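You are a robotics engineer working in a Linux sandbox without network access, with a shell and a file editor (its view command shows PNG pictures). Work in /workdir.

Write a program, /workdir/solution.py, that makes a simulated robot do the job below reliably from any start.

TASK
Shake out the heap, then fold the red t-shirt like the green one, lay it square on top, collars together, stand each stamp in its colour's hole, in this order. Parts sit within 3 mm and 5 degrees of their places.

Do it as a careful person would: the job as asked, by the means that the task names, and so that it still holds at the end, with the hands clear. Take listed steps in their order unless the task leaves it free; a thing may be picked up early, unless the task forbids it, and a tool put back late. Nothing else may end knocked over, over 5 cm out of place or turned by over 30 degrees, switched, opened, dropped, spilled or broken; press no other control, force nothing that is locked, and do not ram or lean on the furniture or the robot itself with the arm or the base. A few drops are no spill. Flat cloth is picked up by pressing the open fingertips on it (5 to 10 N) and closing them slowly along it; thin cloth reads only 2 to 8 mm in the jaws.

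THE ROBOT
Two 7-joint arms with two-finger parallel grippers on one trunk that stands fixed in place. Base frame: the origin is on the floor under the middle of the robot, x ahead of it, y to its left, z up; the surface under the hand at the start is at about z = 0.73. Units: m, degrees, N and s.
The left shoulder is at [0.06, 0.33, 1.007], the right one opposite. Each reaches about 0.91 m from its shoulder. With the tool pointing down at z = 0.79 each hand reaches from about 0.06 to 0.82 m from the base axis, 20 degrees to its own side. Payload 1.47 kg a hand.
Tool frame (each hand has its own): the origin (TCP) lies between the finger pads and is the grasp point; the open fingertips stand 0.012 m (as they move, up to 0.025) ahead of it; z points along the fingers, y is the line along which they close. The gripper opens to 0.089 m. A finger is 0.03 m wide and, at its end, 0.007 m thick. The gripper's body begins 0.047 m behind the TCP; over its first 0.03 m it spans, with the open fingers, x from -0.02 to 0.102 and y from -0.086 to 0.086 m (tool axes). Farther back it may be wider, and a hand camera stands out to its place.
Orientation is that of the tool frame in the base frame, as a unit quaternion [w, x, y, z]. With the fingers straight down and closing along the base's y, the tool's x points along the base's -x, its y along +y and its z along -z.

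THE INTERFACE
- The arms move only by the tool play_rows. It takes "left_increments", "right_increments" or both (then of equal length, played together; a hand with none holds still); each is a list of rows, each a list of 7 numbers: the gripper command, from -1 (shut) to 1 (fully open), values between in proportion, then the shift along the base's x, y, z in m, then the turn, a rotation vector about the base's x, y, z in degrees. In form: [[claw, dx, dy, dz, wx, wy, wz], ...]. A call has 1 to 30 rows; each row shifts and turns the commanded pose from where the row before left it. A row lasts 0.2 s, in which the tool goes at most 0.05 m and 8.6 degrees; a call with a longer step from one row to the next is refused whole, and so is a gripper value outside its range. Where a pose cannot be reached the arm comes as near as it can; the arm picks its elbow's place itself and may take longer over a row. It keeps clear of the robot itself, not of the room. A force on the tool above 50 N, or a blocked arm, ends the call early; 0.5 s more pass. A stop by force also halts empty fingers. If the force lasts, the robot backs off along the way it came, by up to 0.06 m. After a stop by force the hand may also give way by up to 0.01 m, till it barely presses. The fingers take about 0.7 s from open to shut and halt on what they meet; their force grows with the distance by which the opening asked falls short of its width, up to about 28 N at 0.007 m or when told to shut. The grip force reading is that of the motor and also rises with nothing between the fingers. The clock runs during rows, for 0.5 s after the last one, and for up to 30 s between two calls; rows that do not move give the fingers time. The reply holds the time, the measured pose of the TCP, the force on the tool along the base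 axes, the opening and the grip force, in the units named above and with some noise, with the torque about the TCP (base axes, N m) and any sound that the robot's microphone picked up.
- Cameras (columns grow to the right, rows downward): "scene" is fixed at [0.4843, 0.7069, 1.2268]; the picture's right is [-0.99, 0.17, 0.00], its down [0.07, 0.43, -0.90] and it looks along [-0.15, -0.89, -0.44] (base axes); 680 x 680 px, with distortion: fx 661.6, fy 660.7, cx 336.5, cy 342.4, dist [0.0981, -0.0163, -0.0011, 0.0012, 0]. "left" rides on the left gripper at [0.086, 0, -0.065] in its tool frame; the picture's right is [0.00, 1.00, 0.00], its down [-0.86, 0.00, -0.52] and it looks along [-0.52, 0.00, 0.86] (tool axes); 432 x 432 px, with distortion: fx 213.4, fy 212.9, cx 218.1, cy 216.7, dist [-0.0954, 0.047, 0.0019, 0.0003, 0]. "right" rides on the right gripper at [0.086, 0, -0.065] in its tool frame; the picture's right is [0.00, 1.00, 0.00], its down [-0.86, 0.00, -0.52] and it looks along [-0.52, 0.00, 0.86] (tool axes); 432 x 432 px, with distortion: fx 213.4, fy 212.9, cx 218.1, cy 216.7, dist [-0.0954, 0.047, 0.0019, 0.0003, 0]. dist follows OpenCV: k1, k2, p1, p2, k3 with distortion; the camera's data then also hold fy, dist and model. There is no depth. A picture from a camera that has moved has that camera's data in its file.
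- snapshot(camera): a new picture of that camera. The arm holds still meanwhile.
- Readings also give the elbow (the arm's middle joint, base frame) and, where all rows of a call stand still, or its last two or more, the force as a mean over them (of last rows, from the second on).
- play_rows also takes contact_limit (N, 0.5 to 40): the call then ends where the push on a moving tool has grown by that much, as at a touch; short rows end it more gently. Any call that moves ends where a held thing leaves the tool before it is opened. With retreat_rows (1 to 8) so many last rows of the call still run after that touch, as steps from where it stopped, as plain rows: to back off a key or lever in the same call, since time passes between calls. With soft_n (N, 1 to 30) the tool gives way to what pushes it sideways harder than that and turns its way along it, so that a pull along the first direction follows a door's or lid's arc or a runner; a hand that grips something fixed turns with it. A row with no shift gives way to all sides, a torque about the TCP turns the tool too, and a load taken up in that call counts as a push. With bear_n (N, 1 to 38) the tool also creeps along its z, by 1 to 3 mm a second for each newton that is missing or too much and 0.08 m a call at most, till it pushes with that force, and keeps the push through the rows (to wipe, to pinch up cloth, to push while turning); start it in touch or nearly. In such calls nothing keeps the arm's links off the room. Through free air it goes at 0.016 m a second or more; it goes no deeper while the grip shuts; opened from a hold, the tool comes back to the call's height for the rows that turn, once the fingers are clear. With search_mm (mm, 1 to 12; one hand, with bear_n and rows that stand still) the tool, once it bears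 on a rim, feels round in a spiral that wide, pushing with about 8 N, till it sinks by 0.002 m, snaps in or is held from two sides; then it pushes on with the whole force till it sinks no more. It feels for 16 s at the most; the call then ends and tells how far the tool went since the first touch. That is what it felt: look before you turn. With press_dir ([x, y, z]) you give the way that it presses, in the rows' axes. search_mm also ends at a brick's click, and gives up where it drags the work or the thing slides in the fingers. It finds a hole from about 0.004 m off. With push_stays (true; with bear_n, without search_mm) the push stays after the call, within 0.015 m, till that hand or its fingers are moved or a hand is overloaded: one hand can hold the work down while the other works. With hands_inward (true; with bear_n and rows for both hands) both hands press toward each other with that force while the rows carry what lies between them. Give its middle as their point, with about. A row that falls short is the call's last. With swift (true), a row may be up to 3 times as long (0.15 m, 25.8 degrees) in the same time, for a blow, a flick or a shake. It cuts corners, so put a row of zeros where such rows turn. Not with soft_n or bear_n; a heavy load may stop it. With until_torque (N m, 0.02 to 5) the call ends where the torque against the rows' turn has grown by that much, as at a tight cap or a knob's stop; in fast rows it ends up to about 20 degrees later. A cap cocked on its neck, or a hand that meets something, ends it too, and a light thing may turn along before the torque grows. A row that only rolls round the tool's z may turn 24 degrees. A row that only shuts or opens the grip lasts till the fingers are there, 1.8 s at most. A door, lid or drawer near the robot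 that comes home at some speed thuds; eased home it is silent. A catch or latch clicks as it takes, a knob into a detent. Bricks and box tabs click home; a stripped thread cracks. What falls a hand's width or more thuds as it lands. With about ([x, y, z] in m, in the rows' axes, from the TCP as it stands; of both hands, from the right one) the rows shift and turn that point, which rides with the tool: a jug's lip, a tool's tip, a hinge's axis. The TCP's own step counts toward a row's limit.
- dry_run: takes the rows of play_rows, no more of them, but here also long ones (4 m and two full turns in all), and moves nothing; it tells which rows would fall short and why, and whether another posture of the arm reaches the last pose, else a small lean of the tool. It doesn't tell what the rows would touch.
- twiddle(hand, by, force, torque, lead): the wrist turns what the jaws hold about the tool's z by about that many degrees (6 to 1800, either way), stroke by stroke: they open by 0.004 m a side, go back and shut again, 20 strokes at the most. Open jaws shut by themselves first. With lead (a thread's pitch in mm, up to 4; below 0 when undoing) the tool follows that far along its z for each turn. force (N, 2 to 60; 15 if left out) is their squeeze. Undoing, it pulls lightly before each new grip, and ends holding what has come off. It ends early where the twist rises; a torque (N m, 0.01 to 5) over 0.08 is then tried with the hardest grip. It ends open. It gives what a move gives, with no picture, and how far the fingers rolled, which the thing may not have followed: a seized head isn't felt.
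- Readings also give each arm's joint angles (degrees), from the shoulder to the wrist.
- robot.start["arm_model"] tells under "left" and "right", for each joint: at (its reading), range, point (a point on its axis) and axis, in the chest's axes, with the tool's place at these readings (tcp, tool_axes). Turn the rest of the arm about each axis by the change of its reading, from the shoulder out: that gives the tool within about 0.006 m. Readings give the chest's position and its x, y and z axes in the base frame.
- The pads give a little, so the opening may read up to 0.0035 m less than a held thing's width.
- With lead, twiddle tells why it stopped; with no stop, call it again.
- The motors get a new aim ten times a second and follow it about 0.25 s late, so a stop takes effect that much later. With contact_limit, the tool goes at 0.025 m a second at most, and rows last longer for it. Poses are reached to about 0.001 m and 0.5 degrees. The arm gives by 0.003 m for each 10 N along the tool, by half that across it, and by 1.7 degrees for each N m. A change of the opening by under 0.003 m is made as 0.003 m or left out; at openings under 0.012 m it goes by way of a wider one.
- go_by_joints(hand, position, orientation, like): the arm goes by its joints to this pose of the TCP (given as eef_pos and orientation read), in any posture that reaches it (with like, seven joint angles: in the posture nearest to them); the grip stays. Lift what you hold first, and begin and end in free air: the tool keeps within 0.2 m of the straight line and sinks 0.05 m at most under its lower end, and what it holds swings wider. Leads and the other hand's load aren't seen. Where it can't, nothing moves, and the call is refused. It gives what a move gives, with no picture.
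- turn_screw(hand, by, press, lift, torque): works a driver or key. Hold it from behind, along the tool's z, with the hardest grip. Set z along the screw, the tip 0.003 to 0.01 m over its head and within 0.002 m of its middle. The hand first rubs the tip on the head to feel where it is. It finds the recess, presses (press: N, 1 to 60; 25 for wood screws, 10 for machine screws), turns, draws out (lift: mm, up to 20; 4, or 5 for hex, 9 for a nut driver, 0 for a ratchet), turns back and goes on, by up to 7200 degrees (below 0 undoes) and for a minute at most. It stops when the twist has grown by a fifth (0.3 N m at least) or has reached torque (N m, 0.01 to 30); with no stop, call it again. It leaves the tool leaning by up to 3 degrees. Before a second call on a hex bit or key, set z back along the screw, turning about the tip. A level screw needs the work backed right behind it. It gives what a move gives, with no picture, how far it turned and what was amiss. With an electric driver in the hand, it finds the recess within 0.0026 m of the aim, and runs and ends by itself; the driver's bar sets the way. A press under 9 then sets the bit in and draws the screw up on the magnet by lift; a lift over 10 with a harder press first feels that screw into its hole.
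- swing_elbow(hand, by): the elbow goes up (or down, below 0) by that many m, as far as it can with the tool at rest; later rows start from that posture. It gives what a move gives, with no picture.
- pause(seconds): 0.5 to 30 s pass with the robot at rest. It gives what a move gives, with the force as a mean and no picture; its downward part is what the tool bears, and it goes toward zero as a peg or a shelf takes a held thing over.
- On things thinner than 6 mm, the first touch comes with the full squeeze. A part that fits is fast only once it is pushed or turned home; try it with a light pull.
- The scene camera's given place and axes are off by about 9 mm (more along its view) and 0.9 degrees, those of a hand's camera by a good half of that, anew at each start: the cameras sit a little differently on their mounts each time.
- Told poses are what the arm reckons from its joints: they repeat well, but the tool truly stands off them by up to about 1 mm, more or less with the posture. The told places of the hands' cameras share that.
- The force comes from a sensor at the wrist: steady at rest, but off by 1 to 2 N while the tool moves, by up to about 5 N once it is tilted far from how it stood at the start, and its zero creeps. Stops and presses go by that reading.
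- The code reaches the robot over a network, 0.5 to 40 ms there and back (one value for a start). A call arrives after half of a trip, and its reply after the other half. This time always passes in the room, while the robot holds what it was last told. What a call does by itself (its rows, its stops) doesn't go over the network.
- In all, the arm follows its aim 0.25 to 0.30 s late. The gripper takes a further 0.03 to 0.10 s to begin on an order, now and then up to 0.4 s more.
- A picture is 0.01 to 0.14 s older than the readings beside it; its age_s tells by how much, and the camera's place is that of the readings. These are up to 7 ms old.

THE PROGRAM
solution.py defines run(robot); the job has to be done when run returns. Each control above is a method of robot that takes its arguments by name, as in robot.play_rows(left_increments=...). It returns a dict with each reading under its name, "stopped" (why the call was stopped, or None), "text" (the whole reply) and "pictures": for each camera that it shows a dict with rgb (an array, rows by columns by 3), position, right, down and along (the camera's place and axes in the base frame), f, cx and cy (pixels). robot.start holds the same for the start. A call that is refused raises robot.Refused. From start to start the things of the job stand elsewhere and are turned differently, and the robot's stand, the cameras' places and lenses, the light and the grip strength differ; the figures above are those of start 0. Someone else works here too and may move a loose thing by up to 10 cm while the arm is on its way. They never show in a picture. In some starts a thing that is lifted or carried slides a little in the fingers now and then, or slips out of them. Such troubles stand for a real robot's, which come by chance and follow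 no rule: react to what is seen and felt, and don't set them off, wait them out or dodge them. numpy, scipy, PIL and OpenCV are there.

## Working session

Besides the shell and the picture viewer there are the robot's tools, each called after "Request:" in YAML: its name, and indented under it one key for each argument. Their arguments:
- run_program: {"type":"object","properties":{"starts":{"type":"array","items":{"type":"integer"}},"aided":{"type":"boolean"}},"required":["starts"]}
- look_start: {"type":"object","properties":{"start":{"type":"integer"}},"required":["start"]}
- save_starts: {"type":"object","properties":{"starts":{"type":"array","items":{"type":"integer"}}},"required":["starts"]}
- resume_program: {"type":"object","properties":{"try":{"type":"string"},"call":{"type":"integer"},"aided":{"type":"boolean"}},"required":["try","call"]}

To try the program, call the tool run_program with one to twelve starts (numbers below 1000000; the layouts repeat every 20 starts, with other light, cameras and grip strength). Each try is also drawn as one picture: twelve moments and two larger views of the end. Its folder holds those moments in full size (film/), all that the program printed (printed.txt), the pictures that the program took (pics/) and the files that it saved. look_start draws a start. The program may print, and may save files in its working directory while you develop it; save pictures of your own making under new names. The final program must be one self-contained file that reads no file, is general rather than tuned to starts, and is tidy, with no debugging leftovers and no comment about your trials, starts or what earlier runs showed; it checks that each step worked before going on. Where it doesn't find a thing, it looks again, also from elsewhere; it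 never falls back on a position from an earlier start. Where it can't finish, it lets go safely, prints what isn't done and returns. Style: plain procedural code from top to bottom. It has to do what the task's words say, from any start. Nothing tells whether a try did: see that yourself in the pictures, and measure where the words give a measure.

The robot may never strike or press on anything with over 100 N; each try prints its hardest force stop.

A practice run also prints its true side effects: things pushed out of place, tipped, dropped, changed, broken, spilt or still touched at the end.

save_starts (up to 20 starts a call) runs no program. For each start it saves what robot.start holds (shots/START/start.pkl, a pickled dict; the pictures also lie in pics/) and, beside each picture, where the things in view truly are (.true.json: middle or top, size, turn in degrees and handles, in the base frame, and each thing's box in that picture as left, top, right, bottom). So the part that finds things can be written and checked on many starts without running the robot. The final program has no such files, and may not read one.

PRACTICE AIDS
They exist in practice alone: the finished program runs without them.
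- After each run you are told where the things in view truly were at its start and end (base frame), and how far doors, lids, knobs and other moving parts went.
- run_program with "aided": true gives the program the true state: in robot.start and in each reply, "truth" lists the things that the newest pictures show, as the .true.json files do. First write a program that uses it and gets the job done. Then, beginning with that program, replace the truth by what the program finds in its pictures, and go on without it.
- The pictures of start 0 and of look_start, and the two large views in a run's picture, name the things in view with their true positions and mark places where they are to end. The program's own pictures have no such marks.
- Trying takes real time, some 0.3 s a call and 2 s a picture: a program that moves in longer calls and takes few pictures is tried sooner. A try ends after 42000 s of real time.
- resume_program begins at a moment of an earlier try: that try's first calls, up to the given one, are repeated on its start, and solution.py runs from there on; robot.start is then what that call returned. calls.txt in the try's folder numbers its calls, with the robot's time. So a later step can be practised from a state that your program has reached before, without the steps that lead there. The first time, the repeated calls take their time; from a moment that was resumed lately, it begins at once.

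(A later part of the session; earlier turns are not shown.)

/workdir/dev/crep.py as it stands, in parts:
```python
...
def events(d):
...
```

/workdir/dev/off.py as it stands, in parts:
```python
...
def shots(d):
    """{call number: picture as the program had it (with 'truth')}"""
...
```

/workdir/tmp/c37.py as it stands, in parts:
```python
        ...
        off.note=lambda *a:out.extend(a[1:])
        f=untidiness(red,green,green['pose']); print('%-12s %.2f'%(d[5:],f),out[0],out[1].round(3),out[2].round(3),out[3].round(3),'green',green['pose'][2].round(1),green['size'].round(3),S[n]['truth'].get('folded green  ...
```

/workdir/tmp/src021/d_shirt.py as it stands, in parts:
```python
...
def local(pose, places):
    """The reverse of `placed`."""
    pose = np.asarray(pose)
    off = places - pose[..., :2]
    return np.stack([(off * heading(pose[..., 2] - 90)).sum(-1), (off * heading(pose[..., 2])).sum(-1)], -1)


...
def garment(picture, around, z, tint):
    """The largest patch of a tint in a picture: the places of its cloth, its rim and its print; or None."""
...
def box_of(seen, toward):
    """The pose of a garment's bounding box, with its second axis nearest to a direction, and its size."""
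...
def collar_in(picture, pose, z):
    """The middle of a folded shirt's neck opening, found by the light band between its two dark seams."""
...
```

```bash
cd /workdir; cat src/f_stamps.py src/g_main.py; cat dev/build.sh dev/m_full.py dev/m_piles.py dev/wrap.py dev/film.py dev/film2.py dev/steps.sh
```

```text
# ---------------------------------------------------------------- the stamps
#
# A stamp is (place, axis): where its middle is, and the direction from its foot to its knob.

PROFILE = np.array([(0.005, 0.0105), (0.038, 0.011), (0.042, 0.009), (0.048, 0.011), (0.053, 0.011), (0.059, 0.0065)])
UP = np.array([0, 0, 1.0])
CARRY_Z = TABLE + 0.13
STANDING_Z = TABLE + 0.052
LYING_Z = TABLE + 0.027


def match_stamp(picture, colour, place, axis):
    """How well a picture shows a stamp with this axis near a place, and just where."""
    z, step, reach = TABLE + (STAMP_HEIGHT / 2 if axis[2] else STAMP_RADIUS), 0.0005, 0.012
    circle = heading(np.arange(0, 360, 15)) @ np.linalg.svd([axis])[2][1:]
    surface = (PROFILE[:, :1, None] - STAMP_HEIGHT / 2) * axis + PROFILE[:, 1:, None] * circle
    for _ in range(2):
        rays = np.r_[place, z] + surface - picture['place']
        shadow = picture['place'][:2] + rays[..., :2] * (z - picture['place'][2]) / rays[..., 2:]
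        low, high = shadow.min((0, 1)) - 0.005, shadow.max((0, 1)) + 0.005
        inside = np.zeros(grid(low, high, step).shape[:2], np.uint8)
        for part in np.round(8 * (np.concatenate([shadow[:-1], shadow[1:]], 1) - low)[..., ::-1] / step).astype(np.int32):
            cv2.fillConvexPoly(inside, cv2.convexHull(part), 1, shift=3)
        outside = cv2.dilate(inside, cv2.getStructuringElement(cv2.MORPH_ELLIPSE, (15, 15))) - inside
        view = dye(picture, grid(low - reach, high + reach, step), z, colour)
        scores = cv2.matchTemplate(np.float32(view), np.float32(inside / inside.sum() - outside / outside.sum()), cv2.TM_CCORR)
        place = place - reach + step * np.argwhere(scores > scores.max() - 0.02).mean(0)
    return scores.max(), place, axis


def stamp_in(picture, colour, around, span):
    """The stamp of a colour that stands or lies near a place; or None."""
    places = grid(np.array(around) - span, np.array(around) + span, CELL)
    matches = []
    for patch in patches(shows(picture, places, TABLE + 0.02, colour)):
        points = places[patch]
        on_strip = np.all(np.abs(local(tray_pose(), points.mean(0)) - (-0.117, 0)) < (0.015, 0.14))
        if 0.0002 < len(points) * CELL ** 2 < 0.003 and not on_strip:
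            line = np.r_[np.linalg.eigh(np.cov(points.T))[1][:, 1], 0]
            matches += [match_stamp(picture, colour, points.mean(0), axis) for axis in (UP, line, -line)]
    best = max(matches, key=lambda match: match[0] + 0.03 * match[2][2], default=(0,))
    note('match', colour, [round(float(m[0]), 2) for m in matches])
    return best[1:] if best[0] > 0.4 else None


def find_stamps(colours):
    """The stamps of these colours that are on the table."""
    found = {}
    for shift in ((0, 0), (0, 0.14), (0.08, -0.08), (-0.2, 0.3), (0.12, 0.3)):
        picture = look('right', beside_tray() + shift, TABLE, 0.42)
        for colour in colours if picture else ():
            found[colour] = found.get(colour) or stamp_in(picture, colour, beside_tray() + shift, 0.25)
        if all(map(found.get, colours)):
            break
    for colour, stamp in found.items():
        picture = stamp and not stamp[1][2] and look('right', stamp[0], TABLE, 0.2)
        found[colour] = picture and stamp_in(picture, colour, stamp[0], 0.06) or stamp
    return {colour: stamp for colour, stamp in found.items() if stamp}


def in_its_hole(picture, colour):
    """Tells whether a hole shows its ring's colour, and about as brightly."""
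    places = state['rings'][colour] + np.array([0.003, 0.006, 0.016])[:, None, None] * heading(np.arange(0, 360, 20))
    brightness = np.median(colours_at(picture, places, STRIP_Z).max(-1), 1)
    return shows(picture, places[:2], STRIP_Z, colour).mean() > 0.5 and brightness[0] > 0.7 * brightness[2]


def sight_in():
    """Takes out what is left of the right camera's offset, from a ring as seen from two opposite sides."""
    hole, row = state['rings']['yellow'], tray_pose()[2]
    ways = [filled(at(hole, CLEAR_Z, yaw, (0, 0), WIDE), at(z=CARRY_Z - 0.02), at(yaw=yaw + turn)) for yaw in (row, row + 180) for turn in (-180, 180)]
    room, plan = best_plan({'right': ways})
    sightings = []
    if room > 0 and begin_plan(plan):
        for s in plan['right'][0][1:]:
            picture = go({'right': s}, {'rows': 2}) and snapshot('right')
            sightings.append(ring_near(picture, hole) if picture else None)
        note('sight in', room, sightings)
        if all(seen is not None for seen in sightings):
            state['mount']['right'][:3] += picture['axes'] @ np.r_[(sightings[0] - sightings[1]) / 2, 0]
    go_home('right')


def crowding(place, yaw, half_width, obstacles):
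    """The cost of how near the open fingers come to other things."""
    beyond = np.abs(local((*place, yaw), obstacles)) - (half_width, 0.017)
    return 3 * max(0.012 - length(np.maximum(beyond, 0)).min(initial=1), 0)


def stamp_way(place, low, yaw, tilt, width, goal, goal_low, goal_yaw, goal_tilt):
    """High up, in sight of the stamp, over it, at it, up again, round the tray's corner, over the goal and at the goal."""
    goal_yaw = yaw + wrap(goal_yaw - yaw)
    start, end = local(tray_pose(), np.array([place, goal]))
    corner, beside = placed(tray_pose(), [(min(start[0], -0.19), min(start[1], 0.23)), (min(end[0], -0.19), end[1])])
    high = at(place - 0.04 * (tilt > -20) * heading(yaw), CARRY_Z + 0.03, yaw, min(tilt, 0) * heading(yaw), width)
    return filled(high, at(z=STANDING_Z + 0.055), at(place, lean=tilt * heading(yaw)), at(z=low), at(z=CARRY_Z), at(corner),
                  at(beside, None, goal_yaw, goal_tilt * heading(goal_yaw)), at(goal), at(z=goal_low))


def take_stamp(colour, stamp, ways, costs):
    """Grips a stamp and carries it over the goal of the best of the ways; gives that way, or None."""
    tried = np.array([s[3] for s in state['grips'] if length(s[:2] - stamp[0]) < 0.02])
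    costs = [cost + 2e-5 * abs(way[-1, 3] - way[0, 3]) + 0.01 * np.sum(np.abs(wrap(way[0, 3] - tried)) < 25) for way, cost in zip(ways, costs)]
    room, plan = best_plan({'right': ways}, {'right': costs})
    way = plan['right'][0][1:]
    state['grips'].append(way[2].copy())
    note('stamp', colour, stamp, room, way[1], way[-1], plan['right'][1].round())
    if room < 0 or not begin_plan(plan) or not go({'right': way[0]}, {'rows': 2}):
        return None
    seen = stamp_in(snapshot('right'), colour, stamp[0], 0.06)
    note('close look', seen)
    if seen is None or length(seen[0] - stamp[0]) > 0.012 or abs(seen[1] @ stamp[1]) < 0.97:
        return None
    way[1:4, :2] += seen[0] - stamp[0]
    if go({'right': way[1]}) and go({'right': way[2], 'step': 0.02}, contact_limit=5) and go({'right': at(width=0)}):
        carry = [{'right': np.r_[s[:6], 0], 'step': 0.035} for s in way[3:-1]]
        if abs(reading('right', 'width') - 2 * STAMP_RADIUS) < 0.005 or abs(reading('right', 'width') - STAMP_HEIGHT) < 0.005:
            if go(*carry, {'rows': 2}) and holding('right'):
                return way
    if holding('right'):
        put_back(way)
    return None


def lower_stamp(z):
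    """Lowers the held stamp till it touches; gives how far over the expected height the hand then is."""
    go({'right': at(z=z + 0.03)})
    go({'right': at(z=z - 0.008), 'step': 0.005}, contact_limit=3)
    return reading('right', 'eef_pos')[2] - z


def release_stamp():
    go({'right': at(width=reading('right', 'width') + 0.016), 'rows': 3}, {'rows': 2}, {'right': at(z=CARRY_Z), 'step': 0.03})


def put_back(way):
    if state['aim']['right'][2] > STANDING_Z + 0.002:
        back = way[3:-1][:1 + np.argmin(length(way[3:-1, :2] - state['aim']['right'][:2]))][::-1]
        if go({'right': at(z=CARRY_Z)}, *[{'right': np.r_[s[:6], 0], 'step': 0.035} for s in back]):
            lower_stamp(way[2, 2])
    release_stamp()


def free_place():
    return placed(tray_pose(), (-0.27, 0.14))


def raise_stamp(colour, stamp, obstacles):
    """Brings a fallen stamp a step on: to the free table with its knob toward the arm, and there upright."""
    place, line = stamp[0], angle(stamp[1])
    free = free_place()
    inward_yaw = angle(shoulder('right')[:2] - free) + 25
    if length(place - free) < 0.06 and abs(wrap(line - inward_yaw)) < 30:
        goals = [(placed(tray_pose(), spot), line + turn) for spot in ((-0.27, 0.06), (-0.35, 0.07), (-0.23, -0.02)) for turn in range(-150, 180, 30)]
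        ways = [stamp_way(place + 0.011 * heading(line), LYING_Z, line, -60, 0.04, goal, TABLE + 0.039, yaw, 30) for goal, yaw in goals]
        costs = [max(0.13 - length(obstacles - goal).min(initial=1), 0) for goal, _ in goals]
    else:
        obstacles = np.r_[obstacles, placed(tray_pose(), along(0.145 * np.array([(1, 1), (1, -1), (-1, -1), (-1, 1), (1, 1)])))]
        grips = [(place + shift * heading(line + turn), line + turn, width, tilt) for turn, width in ((0, 0.036), (180, 0.036), (90, 0.072), (-90, 0.072))
                 for shift in (0, -0.008, 0.008) for tilt in (0, -15, 15)]
        ways = [stamp_way(spot, LYING_Z + 2e-4 * abs(tilt), yaw, tilt, width, free, LYING_Z, yaw - line + inward_yaw, tilt) for spot, yaw, width, tilt in grips]
        costs = [crowding(spot, yaw, width / 2 + 0.015, obstacles) + 0.2 * width + 0.3 * length(spot - place) + 2e-4 * abs(tilt) for spot, yaw, width, tilt in grips]
    way = take_stamp(colour, stamp, ways, costs)
    if way is not None:
        note('set down', lower_stamp(way[-1, 2]))
        release_stamp()
    return way is not None


def seat_stamp(colour, stamp, obstacles):
    """Stands an upright stamp in its hole; tells whether it went straight in."""
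    hole, row = state['rings'][colour], tray_pose()[2]
    grips = [(yaw, tilt, end) for yaw in range(0, 360, 15) for tilt in (0, -12, 12, -24, 24) for end in (row, row + 180)]
    ways = [stamp_way(stamp[0], STANDING_Z, yaw, tilt, 0.044, hole, STANDING_Z + 0.004, end, tilt) for yaw, tilt, end in grips]
    way = take_stamp(colour, stamp, ways, [crowding(stamp[0], yaw, 0.036, obstacles) + 3e-5 * tilt ** 2 for yaw, tilt, _ in grips])
    if way is None:
        return False
    picture = snapshot('right')
    seen = ring_near(picture, hole)
    note('hole', hole, seen)
    if seen is None or shows(picture, seen + 0.016 * heading(np.arange(0, 360, 20))[None], STRIP_Z, colour).mean() < 0.5:
        put_back(way)
        return False
    state['rings'] = {name: ring + seen - hole for name, ring in state['rings'].items()}
    go({'right': at(seen, way[-1, 2] + 0.03)}, {'rows': 2})
    note('off', reading('right', 'eef_pos')[:2] - seen)
    go({'right': at(2 * seen - reading('right', 'eef_pos')[:2])})
    over = lower_stamp(way[-1, 2])
    note('depth', over)
    straight_in = over < 0.004
    if not straight_in:
        search = {'search_mm': 6} if over > 0.016 else {}
        call('play_rows', right_increments=[[-1, 0, 0, 0, 0, 0, 0]] * 6, bear_n=8, press_dir=[0, 0, -1], **search)
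        state['aim']['right'] = measured('right', state['aim']['right'])
        over = reading('right', 'eef_pos')[2] - way[-1, 2]
        note('depth', over)
    if over > 0.008:
        put_back(way)
    else:
        release_stamp()
    return straight_in


def stand_stamps():
    """Stands the stamps in their holes, from the near end of the row on; gives the colours that are still out."""
    missing, failures = COLOURS[::-1], []
    for attempt in range(24):
        picture = find_tray()
        if picture is None:
            break
        missing = [colour for colour in COLOURS[::-1] if not in_its_hole(picture, colour)]
        stamps = find_stamps(missing) if missing else {}
        note('stamps', missing, stamps)
        if not stamps:
            break
        if attempt == 0:
            sight_in()
        rank = {colour: failures.count(colour) // 2 + (0 if axis[2] else 0.1 + length(place - free_place())) for colour, (place, axis) in stamps.items()}
        for colour in sorted(rank, key=rank.get):
            stamp = stamps.pop(colour)
            circle = STAMP_RADIUS * heading(np.arange(0, 360, 30))
            obstacles = np.reshape([place + shift * axis[:2] + circle for place, axis in stamps.values() for shift in (-0.017, 0.017)], (-1, 2))
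            done = seat_stamp(colour, stamp, obstacles) if stamp[1][2] else raise_stamp(colour, stamp, obstacles)
            go_home('right')
            if not done:
                failures.append(colour)
            if not done or not stamp[1][2]:
                break
    return missing


# ---------------------------------------------------------------- the job

def get_ready(robot):
    """Brings both hands home, finds the tray and the wall and sets the cameras right."""
    start = robot.start
    state.update(robot=robot, reply=start, model=start['arm_model'], chest=np.array(start['chest position']),
                 mount={h: np.zeros(6) for h in HANDS}, white={}, grips=[], began=time.time())
    state['aim'] = {h: measured(h, at(yaw=0, width=WIDE)) for h in HANDS}
    state['wall'] = shoulder('right')[1] - 0.15
    for hand, side in zip(HANDS, (-1, 1)):
        unwind = 40 * side * np.sign(reading(hand, 'joint angles')[6])
        go({hand: at(HOME[hand][:2], HOME[hand][2], state['aim'][hand][3] + unwind)})
    for hand in HANDS[::-1]:
        if not any(('rings' in state and tries == 0 or find_tray()) and calibrate(hand) for tries in range(3)):
            return False
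    state['wall'] = find_wall()
    note('wall', state['wall'])
    return True


def run(robot):
    if not get_ready(robot):
        print('Not done: the tray with its holes was not found, so the shirt and the stamps were left as they are.')
        return
    fault = fold_shirt()
    if fault is None:
        print('Not done: the red t-shirt does not lie folded on the green one, so the stamps were left as they are.')
        return
    missing = stand_stamps()
    if fault > 1.3:
        print('Not done: the red t-shirt lies on the green one, but not neatly.')
    if missing:
        print('Not done: these stamps are not in their holes:', ', '.join(missing))
    if fault <= 1.3 and not missing:
        print('Done: the red t-shirt lies folded on the green one and the stamps stand in their holes.')
#!/bin/bash
# build.sh main.py : development build
cd /workdir; cat src/*.py dev/wrap.py "$@" > solution.py; python3 -m py_compile solution.py
_run = run
def run(robot):
    P.update(limit=4800, hard=6000)
    guarded(_run, robot)
def stand_stamps():
    return []
_run = run
def run(robot):
    P.update(limit=4600, hard=5600, accept=0)
    np.random.seed(int(1e4 * abs(robot.start['left_eef_pos'][0] + 3 * robot.start['right_eef_pos'][1])) + int(time.time()) % 1000)
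    guarded(_run, robot)
# ================= development only
import pickle as _pickle
np.set_printoptions(precision=4, suppress=True, linewidth=250)
def note(*a):
    with open('log.txt', 'a') as f:
        print('  *', *[round(v, 4) if isinstance(v, float) else v for v in a], file=f)
class Logged:
    def __init__(s, robot):
        s.robot, s.start, s.Refused, s.n, s.t, s.truth = robot, robot.start, robot.Refused, 0, robot.start.get('t', 0), {}
        s.keep(robot.start)
        note('began', time.time())
    def keep(s, r):
        for th in r.get('truth', []):
            s.truth[th['name']] = th
    def __getattr__(s, name):
        def f(**kw):
            t = time.time()
            try:
                r = getattr(s.robot, name)(**kw)
            except s.Refused as e:
                note('REFUSED', name, e); raise
            s.n += 1
            s.keep(r)
            with open('calls.pkl', 'ab') as o:
                _pickle.dump((name, kw, {k: v for k, v in r.items() if k != 'pictures'}, {k: state.get(k) for k in ('mount', 'white', 'wall', 'rings')}), o)
            with open('log.txt', 'a') as o:
                if 't' in r:
                    n = max([len(v) for k, v in kw.items() if k.endswith('increments')] + [0])
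                    print('#%d %s n=%d t=%.1f dt=%.1f real=%.0f' % (s.n, name, n, r['t'], r['t'] - s.t, time.time() - t),
                          *[f"| {h[0]} {np.array(r[h+'_eef_pos'])} w={r[h+'_width']} F={r[h+'_force']} J={np.round(r[h+'_joint angles']).astype(int).tolist()}"
                            for h in HANDS if kw.get('hand') == h or h + '_increments' in kw], file=o)
                    s.t = r['t']
                    for line in r['text'].split('\n'):
                        if not line.startswith(('t:', 'left_', 'right_', 'chest', 'left joints allow', 'right joints allow')):
                            print('   >', line, file=o)
                else:
                    print('#%d SNAP %s' % (s.n, kw.get('camera')), file=o)
            return r
        return f
def guarded(job, robot):
    import traceback
    robot = Logged(robot)
    try:
        job(robot)
    except Exception:
        note('CRASH', traceback.format_exc()); print('CRASH', traceback.format_exc()[-300:])
    note('ended', time.time())
def peek(tag, *cameras):
    for camera in cameras or ('scene',):
        note('PEEK', tag)
        state['robot'].snapshot(camera=camera)
_let_go, _shake, _see, _pile = let_go, shake, see_shirt, see_pile
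def let_go(strokes):
    peek('held')
    _let_go(strokes)
def shake(hands):
    done = _shake(hands)
    peek('hang')
    return done
def truth():
    t = state['robot'].truth.get('red t-shirt')
    note('TRUE', t and {k: v for k, v in t.items() if k not in ('name', 'box')})
def see_shirt():
    shirt = _see()
    note('SEEN', 'shirt'); truth()
    return shirt
def see_pile(tint):
    pile = _pile(tint)
    note('SEEN', tint); truth()
    return pile
_go, _half, _carry = go, fold_in_half, carry_to_pile
def go(*legs, **options):
    marks = state.get('marks')
    if not marks or len(legs) < 6:
        return _go(*legs, **options)
    state['marks'] = None
    for a, b in zip([0] + marks, marks + [len(legs)]):
        if not _go(*legs[a:b], **options):
            return False
        if b < len(legs):
            peek('mid')
    return True
def fold_in_half(*a):
    state['marks'] = [3, 5]
    done = _half(*a); state['marks'] = None
    return done
def carry_to_pile(*a):
    state['marks'] = [4]
    done = _carry(*a); state['marks'] = None
    return done
#!/bin/bash
for d in runs/$1_start*; do echo "== ${d##*start}: $(grep -h '\* STEP\|\* ROUND\|\* LAID\|\* began\|\* ended\|CRASH\|REFUSED' $d/log.txt | awk '$2=="began"{t=$3;next} $2=="ended"{printf "[%d s]", $3-t;next} $2=="ROUND"{printf "| ";next} $2=="LAID"{printf "LAID ";next} $2!="STEP"{printf "%s ",$2;next} {printf "%s%s ", $3, ($4=="True"?"":($4=="None"?"(n)":"(X)"))}')"; done
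```

```bash
cd /workdir; grep -h "FOLDED 1\|FOLDED 2" runs/021_start*/log.txt | cut -c1-220 | head -60; cat tmp/c43.py; cat tmp/c45.py
```

```text
  * FOLDED 1 [   0.6323    0.386  -110.265 ] 0.0022015083 [ 0.0061  0.0107  0.012   0.0112  0.0081  0.0017 -0.0002]
  * FOLDED 2 (array([  0.5562,   0.1859, 250.6685]), array([0.1755, 0.4427])) [-0.0005  0.0084  0.0095  0.0091  0.0079  0.0077  0.0058] 0
  * FOLDED 1 [   0.6684    0.3864 -117.1869] 0.0019177905 [-0.0021  0.0003  0.0054  0.007   0.0041  0.0038  0.0009]
  * FOLDED 2 (array([  0.5624,   0.197 , 242.7131]), array([0.1759, 0.4409])) [0.0012 0.0021 0.0075 0.0075 0.0039 0.0057 0.0012] 0
  * FOLDED 1 [   0.6399    0.3831 -107.121 ] 0.0035486748 [0.0012 0.003  0.0048 0.0065 0.0066 0.0026 0.0012]
  * FOLDED 2 (array([  0.5782,   0.1797, 255.4781]), array([0.1758, 0.4381])) [-0.0038 -0.0009  0.0024  0.0066  0.008   0.0106  0.0043] 0
  * FOLDED 1 [   0.6639    0.3719 -115.165 ] 0.0029424538 [-0.0099 -0.005  -0.0011 -0.0007 -0.0049 -0.0099 -0.014 ]
  * FOLDED 2 (array([   0.5605,    0.1871, -115.5504]), array([0.1744, 0.4409])) [-0.0014  0.0039  0.0101  0.0102  0.0056  0.0057  0.0003] 0
  * FOLDED 1 [   0.6586    0.381  -114.0517] 0.00405086 [-0.0098 -0.0034  0.003   0.0041  0.0042  0.0023  0.0015]
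  * FOLDED 2 (array([  0.5672,   0.1903, 247.3334]), array([0.176 , 0.4393])) [-0.0162 -0.0046  0.001   0.0031  0.0053  0.01    0.0045] 0
  * FOLDED 1 [   0.6569    0.3829 -114.5234] 0.0015592814 [-0.0096 -0.0046 -0.0005  0.0009  0.0006  0.0002  0.0016]
  * FOLDED 2 (array([   0.5602,    0.1954, -114.0716]), array([0.1692, 0.4425])) [-0.0151 -0.0079 -0.0035 -0.0033 -0.0025  0.0012  0.0003] 0
  * FOLDED 1 [   0.6577    0.3873 -114.0996] 0.002098488 [ 0.0064  0.011   0.013   0.0103  0.0051  0.0025 -0.0009]
  * FOLDED 2 (array([   0.5654,    0.1931, -114.9981]), array([0.1727, 0.4414])) [-0.0086  0.0028  0.0058  0.0058  0.0001 -0.0005 -0.0017] 0
  * FOLDED 1 [   0.6494    0.3882 -112.3404] 0.002270311 [-0.0056  0.0009  0.0052  0.0088  0.0082  0.0046  0.0019]
  * FOLDED 2 (array([  0.564 ,   0.1872, 250.3256]), array([0.1809, 0.4437])) [-0.0131 -0.0031  0.0021  0.0029  0.0073  0.011   0.011 ] 0
  * FOLDED 1 [   0.6609    0.3738 -115.4242] 0.0022562803 [0.0032 0.0084 0.0098 0.0105 0.0075 0.0053 0.0041]
  * FOLDED 2 (array([   0.5611,    0.1793, -116.5566]), array([0.1726, 0.4392])) [-0.0071  0.002   0.0074  0.0082  0.002   0.0001 -0.0017] 0
  * FOLDED 1 [   0.6581    0.381  -112.1044] 0.00429746 [-0.0035  0.0024  0.0031  0.0038  0.0048  0.0055  0.0014]
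  * FOLDED 2 (array([  0.5745,   0.1815, 250.7494]), array([0.1791, 0.4369])) [-0.0111 -0.0029 -0.0007  0.0045  0.0093  0.0104  0.006 ] 0
  * FOLDED 1 [   0.6543    0.3864 -112.4712] 0.0031249453 [-0.0124 -0.0084 -0.0039  0.0001  0.0019  0.0014  0.0022]
  * FOLDED 2 (array([  0.5668,   0.1965, 249.9284]), array([0.1781, 0.4386])) [-0.015  -0.0087 -0.0013  0.0036  0.0054  0.0102  0.0076] 0
  * FOLDED 1 [   0.6473    0.3894 -113.1824] 0.0039610164 [-0.0054 -0.001   0.0008  0.0042  0.0045  0.0018 -0.    ]
  * FOLDED 2 (array([  0.5624,   0.1949, 250.4702]), array([0.1833, 0.4446])) [0.0029 0.0063 0.01   0.0115 0.0107 0.0128 0.0073] 0
  * FOLDED 1 [   0.6538    0.393  -110.5053] 0.002224022 [-0.0233 -0.0116 -0.0051  0.0021  0.0048  0.0064  0.0113]
  * FOLDED 1 [   0.6662    0.3688 -112.4422] 0.0032314996 [-0.0003  0.0033  0.0055  0.0073  0.0057  0.0031  0.0007]
  * FOLDED 2 (array([  0.5796,   0.1751, 247.8871]), array([0.1735, 0.4425])) [-0.002   0.0024  0.0076  0.0084  0.0047  0.005   0.0036] 0
  * FOLDED 1 [   0.6459    0.3846 -112.818 ] 0.002702085 [-0.0045 -0.0004  0.0036  0.0043  0.005   0.0056  0.0052]
  * FOLDED 2 (array([  0.5555,   0.1918, 247.1321]), array([0.1726, 0.4413])) [-0.0194 -0.0112 -0.0057 -0.0012 -0.0007  0.0032  0.0069] 0
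  * FOLDED 1 [   0.6531    0.392  -115.611 ] 0.0023125615 [0.0007 0.0042 0.0067 0.0084 0.0057 0.0038 0.0046]
  * FOLDED 2 (array([   0.5523,    0.1993, -116.3041]), array([0.1748, 0.4417])) [0.     0.0044 0.0089 0.0099 0.0036 0.0018 0.0044] 0
  * FOLDED 1 [   0.663     0.3839 -113.6574] 0.0027335095 [0.0009 0.0052 0.0084 0.0099 0.0085 0.0056 0.0053]
  * FOLDED 2 (array([  0.5817,   0.1838, 250.8305]), array([0.181 , 0.4414])) [-0.0042  0.0048  0.009   0.0108  0.0092  0.0106  0.0153] 0
  * FOLDED 1 [   0.6701    0.384  -113.0023] 0.0025189393 [-0.0036 -0.0004  0.0042  0.0074  0.0067  0.0046  0.0055]
  * FOLDED 2 (array([   0.5771,    0.1876, -113.7289]), array([0.1737, 0.4437])) [-0.014  -0.0067 -0.0069 -0.0006  0.0023  0.0015  0.0041] 0
  * FOLDED 1 [   0.6522    0.3864 -116.6682] 0.0022867578 [-0.0026 -0.0007  0.0039  0.0058  0.0059  0.006   0.007 ]
  * FOLDED 2 (array([  0.5511,   0.2   , 243.9649]), array([0.174 , 0.4426])) [-0.0205 -0.0125 -0.0036  0.0009  0.0009  0.0063  0.0099] 0
  * FOLDED 1 [   0.6541    0.3815 -110.9333] 0.0033622105 [ 0.0044  0.0083  0.0103  0.0112  0.0078  0.0009 -0.0015]
  * FOLDED 2 (array([  0.5835,   0.1712, 252.9655]), array([0.1753, 0.4439])) [-0.0074 -0.003   0.0007  0.0063  0.0085  0.0059  0.0045] 0
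  * FOLDED 1 [   0.6672    0.3803 -112.5103] 0.0020289957 [-0.0088 -0.0014  0.0045  0.0056  0.0052  0.0026  0.0019]
  * FOLDED 2 (array([   0.574 ,    0.1837, -112.5671]), array([0.1743, 0.4435])) [-0.0056  0.0014  0.0073  0.0088  0.0048  0.0017  0.0007] 0
  * FOLDED 1 [   0.6692    0.3851 -116.6231] 0.0027183031 [-0.0035  0.0037  0.0074  0.0074  0.0066  0.004  -0.0022]
  * FOLDED 2 (array([   0.5661,    0.1959, -117.2669]), array([0.1721, 0.4377])) [-0.0113  0.0003  0.0039  0.0065  0.0039  0.0048 -0.0006] 0
  * FOLDED 1 [   0.6692    0.4082 -121.6757] 0.0026229983 [-0.0007  0.0028  0.0056  0.0091  0.0126  0.0182  0.024 ]
  * FOLDED 1 [   0.66      0.3824 -114.5704] 0.0011073526 [0.0012 0.0036 0.0051 0.0059 0.0055 0.0051 0.0031]
  * FOLDED 2 (array([   0.5627,    0.192 , -114.8447]), array([0.1748, 0.4425])) [-0.0005  0.0048  0.0057  0.0084  0.0074  0.0057  0.0021] 0
  * FOLDED 1 [   0.6586    0.3793 -116.8562] 0.0019695377 [-0.0026  0.0031  0.0079  0.0091  0.0076  0.0061  0.0064]
  * FOLDED 2 (array([   0.5565,    0.1907, -116.8937]), array([0.1727, 0.4439])) [-0.0108 -0.0001  0.0044  0.008   0.0035  0.0035  0.0026] 0
  * FOLDED 1 [   0.6399    0.3885 -107.6029] 0.0034546459 [-0.0058  0.001   0.0058  0.0061  0.0034  0.0019  0.0004]
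  * FOLDED 2 (array([  0.5762,   0.1838, 254.7548]), array([0.1975, 0.4468])) [-0.0149 -0.0054  0.0003  0.0028  0.0085  0.0123  0.0331] 0
  * FOLDED 1 [   0.6624    0.3876 -114.4247] 0.0035099783 [-0.0051 -0.0038  0.0022  0.0026  0.0013  0.0016  0.0037]
  * FOLDED 2 (array([  0.5617,   0.1955, 245.641 ]), array([0.1756, 0.4441])) [-0.016  -0.0079  0.0019  0.0029  0.0019  0.0063  0.0108] 0
  * FOLDED 1 [   0.6778    0.3893 -116.38  ] 0.0028214175 [-0.0005  0.0011  0.0054  0.0079  0.0059  0.003  -0.0017]
  * FOLDED 2 (array([   0.5744,    0.198 , -116.5397]), array([0.1745, 0.4419])) [-0.0018  0.0027  0.0053  0.0098  0.0053  0.0027  0.0035] 0
import sys; sys.path.insert(0,'/workdir/dev')
from crep import *
for d in sorted(glob.glob(f'runs/{sys.argv[1]}_start*')):
    h=None
    for l in open(d+'/log.txt'):
        if '* HALF' in l:
            w=l.split(); arc=w[2]; st=w[3]; v=[float(x) for x in re.findall(r'-?\d+\.\d*',l.split(st,1)[1])]; h=np.array(v[:3]); span,draw=v[-2:]
        if 'FOLDED 3' in l and h is not None:
            v=[float(x) for x in re.findall(r'-?\d+\.\d*',l)]; c=local(h,np.array(v[:2]))
            print(d[-9:],arc,st,'end',h,'draw %.3f span %.3f'%(draw,span),'fold at %.3f far end at %.3f'%(c[1]+v[4]/2-draw,c[1]-v[4]/2-draw),'across %.3f turn %.1f'%(c[0],wrap(v[2]-h[2]))); h=None
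import sys; sys.path.insert(0,'/workdir/dev')
from crep import *
for run in sys.argv[1:]:
  for d in sorted(glob.glob(f'runs/{run}_start*')):
    ev=events(d); reds=[n for n,lab in ev if lab.startswith('seen red')]
    if not reds: continue
    S=shots(d); laid=re.findall(r'LAID \[(.*?)\]',open(d+'/log.txt').read())
    for n,l in zip(reds,laid):
        p=S[n]; gn=[m for m,lab in ev if lab.startswith('seen green') and m<n][-1]; c=np.mean(list(p['rings'].values()),0)-(0,0.14)
        out=[]
        for q,tint,z in ((p,'red',0.772),(S[gn],'green',0.745)):
            g=garment(q,c,z,tint); g['pose'],g['size']=box_of(g,0); g['collar']=collar_in(q,g['pose'],z); out.append(g)
        r,g=out; t=p['truth'].get('red t-shirt'); P0=g['pose']
        rim=local(r['pose'],r['rim']); col=local(r['pose'],r['collar'])
        tops=[rim[np.abs(rim[:,0]-col[0]-a)<0.004,1].max(initial=0)-col[1] for a in (-0.065,-0.03,0,0.03,0.065)]
        s=''
        if t: 
            hem=np.array(t['own_corners'])[:2,0].max(); s='hem-neck %+.3f neck y %+.3f x %.3f size %s'%(hem-t['neck'][0],t['neck'][1]-P0[1],t['neck'][0],t.get('size'))
        print(d[5:].replace('_start','/').ljust(8),'f %.2f'%max(map(float,l.split())),'col %+.3f %+.3f'%tuple(local(P0,r['collar'])),'own %+.3f'%col[0],'tops',np.round(tops,3),'print-top %.3f'%(rim[:,1].max()-local(r['pose'],r['print'].mean(0))[1]),s)
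```

```bash
cd /workdir; python3 tmp/c45.py 021 020 2>&1 | cut -c1-230
```

```text
021/101  f 1.20 col -0.019 +0.090 own -0.026 tops [0.021 0.024 0.028 0.028 0.026] print-top 0.192 hem-neck +0.042 neck y +0.025 x 0.442 size None
021/101  f 0.92 col -0.005 +0.108 own -0.004 tops [-0.006 -0.009 -0.009 -0.003 -0.002] print-top 0.160 hem-neck -0.020 neck y +0.006 x 0.467 size None
021/103  f 1.14 col -0.019 +0.073 own -0.014 tops [0.014 0.036 0.032 0.019 0.025] print-top 0.177 hem-neck +0.043 neck y +0.028 x 0.432 size None
021/103  f 1.46 col -0.005 +0.111 own -0.020 tops [-0.014 -0.019 -0.016 -0.005 -0.002] print-top 0.162 hem-neck -0.015 neck y +0.006 x 0.464 size None
021/105  f 2.47 col -0.035 +0.104 own -0.040 tops [-0.015 -0.002  0.005  0.015  0.006] print-top 0.161 hem-neck -0.023 neck y +0.056 x 0.471 size None
021/105  f 1.36 col -0.018 +0.104 own -0.024 tops [-0.014 -0.012 -0.013 -0.001 -0.002] print-top 0.158 hem-neck -0.022 neck y +0.019 x 0.459 size None
021/106  f 0.77 col +0.002 +0.096 own +0.010 tops [ 0.008  0.007 -0.002  0.001 -0.002] print-top 0.165 hem-neck +0.006 neck y +0.002 x 0.463 size None
021/106  f 0.98 col +0.008 +0.073 own +0.002 tops [0.031 0.03  0.029 0.026 0.025] print-top 0.168 hem-neck +0.025 neck y +0.004 x 0.446 size None
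021/106  f 1.19 col -0.024 +0.104 own -0.016 tops [-0.005 -0.004 -0.005  0.001  0.   ] print-top 0.158 hem-neck +0.002 neck y +0.024 x 0.466 size None
021/113  f 1.48 col -0.009 +0.078 own +0.000 tops [0.044 0.036 0.033 0.029 0.026] print-top 0.190 hem-neck +0.049 neck y +0.022 x 0.443 size None
021/113  f 1.06 col -0.014 +0.072 own -0.008 tops [0.032 0.033 0.019 0.025 0.028] print-top 0.175 hem-neck +0.016 neck y +0.024 x 0.449 size None
021/92   f 2.35 col -0.014 +0.085 own -0.032 tops [0.013 0.019 0.019 0.03  0.023] print-top 0.163 hem-neck -0.018 neck y +0.019 x 0.471 size None
021/94   f 2.25 col -0.045 +0.110 own -0.046 tops [-0.037 -0.011 -0.011  0.001  0.005] print-top 0.160 hem-neck -0.020 neck y +0.043 x 0.469 size None
021/94   f 1.73 col +0.003 +0.095 own -0.002 tops [0.016 0.017 0.01  0.013 0.008] print-top 0.160 hem-neck -0.027 neck y -0.005 x 0.475 size None
021/94   f 0.99 col -0.016 +0.078 own -0.006 tops [0.029 0.025 0.028 0.022 0.024] print-top 0.174 hem-neck +0.026 neck y +0.021 x 0.445 size None
021/95   f 3.45 col -0.016 +0.099 own -0.018 tops [ 0.001 -0.002  0.002  0.002 -0.006] print-top 0.154 hem-neck +0.000 neck y +0.042 x 0.462 size None
021/95   f 1.21 col +0.009 +0.070 own +0.002 tops [0.051 0.047 0.047 0.043 0.043] print-top 0.194 hem-neck +0.053 neck y +0.004 x 0.430 size None
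021/95   f 1.16 col -0.023 +0.090 own -0.018 tops [0.004 0.005 0.009 0.015 0.01 ] print-top 0.161 hem-neck -0.015 neck y +0.028 x 0.465 size None
021/96   f 1.45 col -0.029 +0.070 own -0.028 tops [0.024 0.044 0.044 0.037 0.035] print-top 0.191 hem-neck +0.047 neck y +0.043 x 0.431 size None
021/97   f 1.26 col +0.002 +0.073 own +0.002 tops [0.043 0.039 0.03  0.032 0.047] print-top 0.195 hem-neck +0.053 neck y +0.008 x 0.431 size None
021/97   f 1.31 col +0.012 +0.097 own +0.010 tops [ 0.006  0.005  0.004  0.007 -0.004] print-top 0.161 hem-neck -0.013 neck y -0.005 x 0.469 size None
021/98   f 0.83 col -0.015 +0.105 own -0.008 tops [-0.01  -0.011 -0.01  -0.    -0.005] print-top 0.164 hem-neck +0.003 neck y +0.022 x 0.459 size None
021/98   f 3.49 col -0.009 +0.089 own -0.030 tops [0.006 0.011 0.014 0.023 0.019] print-top 0.170 hem-neck -0.009 neck y +0.019 x 0.468 size None
021/99   f 1.46 col +0.004 +0.087 own -0.008 tops [0.018 0.016 0.013 0.021 0.009] print-top 0.157 hem-neck -0.028 neck y +0.006 x 0.468 size None
021/99   f 1.03 col -0.020 +0.105 own -0.020 tops [-0.007 -0.006 -0.002  0.008  0.007] print-top 0.169 hem-neck -0.004 neck y +0.020 x 0.469 size None
020/80   f 1.91 col -0.029 +0.105 own -0.034 tops [-0.008 -0.008  0.002  0.014  0.006] print-top 0.165 
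020/80   f 1.33 col -0.010 +0.107 own -0.022 tops [-0.002 -0.002  0.     0.006  0.005] print-top 0.158 
020/82   f 1.10 col -0.004 +0.099 own -0.012 tops [0.016 0.016 0.015 0.026 0.017] print-top 0.159 
020/84   f 5.20 col -0.031 +0.108 own -0.020 tops [0.001 0.005 0.007 0.019 0.015] print-top 0.148 
020/87   f 1.37 col -0.008 +0.122 own -0.010 tops [ 0.005 -0.007 -0.009 -0.005 -0.009] print-top 0.161 
020/87   f 0.79 col -0.002 +0.109 own -0.002 tops [0.009 0.    0.    0.004 0.004] print-top 0.157 
020/88   f 2.73 col -0.027 +0.093 own -0.024 tops [0.016 0.014 0.014 0.024 0.017] print-top 0.155 
020/88   f 1.05 col +0.005 +0.093 own +0.002 tops [0.032 0.022 0.022 0.033 0.025] print-top 0.152 
020/91   f 1.93 col -0.039 +0.087 own -0.030 tops [-0.005  0.02   0.024  0.03   0.021] print-top 0.161 
```

```bash
cd /workdir; cat > tmp/c46.py <<'E'
import sys; sys.path.insert(0,'/workdir/dev')
from crep import *
for run in sys.argv[1:]:
  for d in sorted(glob.glob(f'runs/{run}_start*')):
    ev=events(d); reds=[n for n,lab in ev if lab.startswith('seen red')]
    if not reds: continue
    S=shots(d); laid=re.findall(r'LAID \[(.*?)\]',open(d+'/log.txt').read())
    for n,l in zip(reds,laid):
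        p=S[n]; gn=[m for m,lab in ev if lab.startswith('seen green') and m<n][-1]; c=np.mean(list(p['rings'].values()),0)-(0,0.14)
        out=[]
        for q,tint,z in ((p,'red',0.772),(S[gn],'green',0.745)):
            g=garment(q,c,z,tint); g['pose'],g['size']=box_of(g,0); g['collar']=collar_in(q,g['pose'],z); out.append(g)
        r,g=out; t=p['truth'].get('red t-shirt'); tg=p['truth'].get('green t-shirt'); P0=g['pose']
        rim=local(P0,r['rim']); col=local(P0,r['collar']); gc=local(P0,g['collar'])
        s=''
        if t: 
            hem=np.array(t['own_corners'])[:2,0].max(); s='hem-neck %+.3f neck %s'%(hem-t['neck'][0],local(P0,np.array(t['neck'][:2])))
        print(d[5:].replace('_start','/').ljust(8),'[%s]'%l.ljust(34),'gcol %+.3f %+.3f'%tuple(gc),'col %+.3f %+.3f'%tuple(col),'top-col %+.3f'%(rim[:,1].max()-col[1]),'pt %.3f g %.3f'%(rim[:,1].max()-local(P0,r['print'].mean(0))[1], g['size'][1]/2-local(P0,g['print'].mean(0))[1]),s)
print(tg); print(t)
E
python3 tmp/c46.py 021 | cut -c1-420
```

```text
021/101  [1.12 1.2  0.95 0.99 0.94 1.19 0.99] gcol +0.008 +0.108 col -0.019 +0.090 top-col +0.029 pt 0.191 g 0.155 hem-neck +0.042 neck [-0.0249  0.0769]
021/101  [0.62 0.5  0.07 0.92 0.24 0.16 0.68] gcol -0.018 +0.092 col -0.005 +0.108 top-col +0.007 pt 0.160 g 0.155 hem-neck -0.020 neck [-0.0059  0.1018]
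021/103  [1.   0.73 0.01 1.14 0.96 0.95 0.79] gcol +0.008 +0.106 col -0.019 +0.073 top-col +0.038 pt 0.177 g 0.155 hem-neck +0.043 neck [-0.029   0.0674]
021/103  [1.46 0.92 1.26 1.23 0.26 0.04 0.73] gcol +0.008 +0.108 col -0.005 +0.111 top-col +0.002 pt 0.159 g 0.154 hem-neck -0.015 neck [-0.0075  0.0997]
021/105  [1.84 2.47 0.53 1.49 1.76 0.24 0.71] gcol -0.018 +0.102 col -0.035 +0.104 top-col +0.015 pt 0.161 g 0.154 hem-neck -0.023 neck [-0.0563  0.1068]
021/105  [1.1  1.   0.53 1.36 0.91 0.34 0.64] gcol +0.008 +0.108 col -0.018 +0.104 top-col +0.004 pt 0.157 g 0.154 hem-neck -0.022 neck [-0.0199  0.095 ]
021/106  [0.75 0.11 0.6  0.77 0.08 0.41 0.63] gcol +0.008 +0.106 col +0.002 +0.096 top-col +0.012 pt 0.163 g 0.156 hem-neck +0.006 neck [-0.0029  0.095 ]
021/106  [0.98 0.67 0.41 0.78 0.42 0.78 0.67] gcol +0.008 +0.106 col +0.008 +0.073 top-col +0.033 pt 0.169 g 0.156 hem-neck +0.025 neck [-0.0048  0.0779]
021/106  [1.13 0.8  0.33 0.82 1.19 0.5  0.64] gcol +0.008 +0.114 col -0.024 +0.104 top-col +0.008 pt 0.159 g 0.155 hem-neck +0.002 neck [-0.0248  0.0988]
021/113  [1.48 1.15 0.15 0.93 0.44 1.08 0.89] gcol +0.022 +0.106 col -0.009 +0.078 top-col +0.045 pt 0.191 g 0.155 hem-neck +0.049 neck [-0.0226  0.0759]
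021/113  [0.73 0.19 0.28 0.72 0.72 1.06 0.74] gcol -0.018 +0.092 col -0.014 +0.072 top-col +0.033 pt 0.174 g 0.155 hem-neck +0.016 neck [-0.0242  0.0817]
021/92   [2.35 1.88 1.2  1.24 0.72 0.23 0.77] gcol -0.016 +0.086 col -0.014 +0.085 top-col +0.031 pt 0.161 g 0.155 hem-neck -0.018 neck [-0.02    0.1049]
021/94   [1.34 1.77 0.23 1.2  2.25 0.43 0.75] gcol +0.000 +0.116 col -0.045 +0.110 top-col +0.010 pt 0.160 g 0.155 hem-neck -0.020 neck [-0.0439  0.1015]
021/94   [1.46 1.73 0.36 1.13 0.14 0.36 0.55] gcol +0.008 +0.108 col +0.003 +0.095 top-col +0.024 pt 0.161 g 0.155 hem-neck -0.027 neck [0.0041 0.1077]
021/94   [0.99 0.25 0.96 0.81 0.83 0.91 0.7 ] gcol +0.008 +0.108 col -0.016 +0.078 top-col +0.028 pt 0.171 g 0.155 hem-neck +0.026 neck [-0.022   0.0776]
021/95   [2.23 3.45 0.03 1.34 0.81 0.32 0.67] gcol +0.008 +0.108 col -0.016 +0.099 top-col +0.006 pt 0.154 g 0.155 hem-neck +0.000 neck [-0.0432  0.096 ]
021/95   [0.87 0.93 0.16 0.85 0.43 1.21 0.93] gcol +0.008 +0.108 col +0.009 +0.070 top-col +0.051 pt 0.194 g 0.155 hem-neck +0.053 neck [-0.0042  0.0643]
021/95   [1.01 0.74 0.01 0.79 1.16 0.7  0.64] gcol +0.008 +0.108 col -0.023 +0.090 top-col +0.017 pt 0.161 g 0.155 hem-neck -0.015 neck [-0.0285  0.099 ]
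021/96   [1.11 1.37 0.59 1.19 1.45 1.4  0.94] gcol +0.000 +0.076 col -0.029 +0.070 top-col +0.045 pt 0.190 g 0.154 hem-neck +0.047 neck [-0.0435  0.0654]
021/97   [0.92 0.72 0.24 0.95 0.08 1.26 0.86] gcol +0.006 +0.114 col +0.002 +0.073 top-col +0.050 pt 0.196 g 0.155 hem-neck +0.053 neck [-0.0081  0.0665]
021/97   [0.99 1.31 0.46 0.86 0.58 0.33 0.65] gcol +0.010 +0.108 col +0.012 +0.097 top-col +0.014 pt 0.163 g 0.154 hem-neck -0.013 neck [0.0048 0.1046]
021/98   [0.67 0.33 0.37 0.83 0.75 0.23 0.58] gcol -0.008 +0.108 col -0.015 +0.105 top-col +0.009 pt 0.164 g 0.155 hem-neck +0.003 neck [-0.0229  0.0922]
021/98   [3.24 3.49 1.34 1.59 0.47 0.5  0.6 ] gcol -0.016 +0.094 col -0.009 +0.089 top-col +0.020 pt 0.163 g 0.155 hem-neck -0.009 neck [-0.0197  0.1009]
021/99   [1.46 0.88 0.81 0.78 0.18 0.28 0.62] gcol +0.008 +0.108 col +0.004 +0.087 top-col +0.024 pt 0.160 g 0.155 hem-neck -0.028 neck [-0.0065  0.1023]
021/99   [0.66 0.64 0.05 1.03 1.   0.32 0.72] gcol +0.008 +0.108 col -0.020 +0.105 top-col +0.014 pt 0.169 g 0.155 hem-neck -0.004 neck [-0.0208  0.1031]
None
{'name': 'red t-shirt', 'centre': [0.363, -0.267, 0.769], 'corners': [[0.259, -0.183, 0.767], [0.259, -0.348, 0.765], [0.461, -0.366, 0.76], [0.458, -0.175, 0.788]], 'top_z': 0.796, 'own_corners': [[0.465, -0.239, 0.763], [0.449, -0.304, 0.762], [0.444, -0.291, 0.776], [0.371, -0.208, 0.763]], 'lies_open': 0.26, 'neck': [0.469, -0.25, 0.767]}
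```

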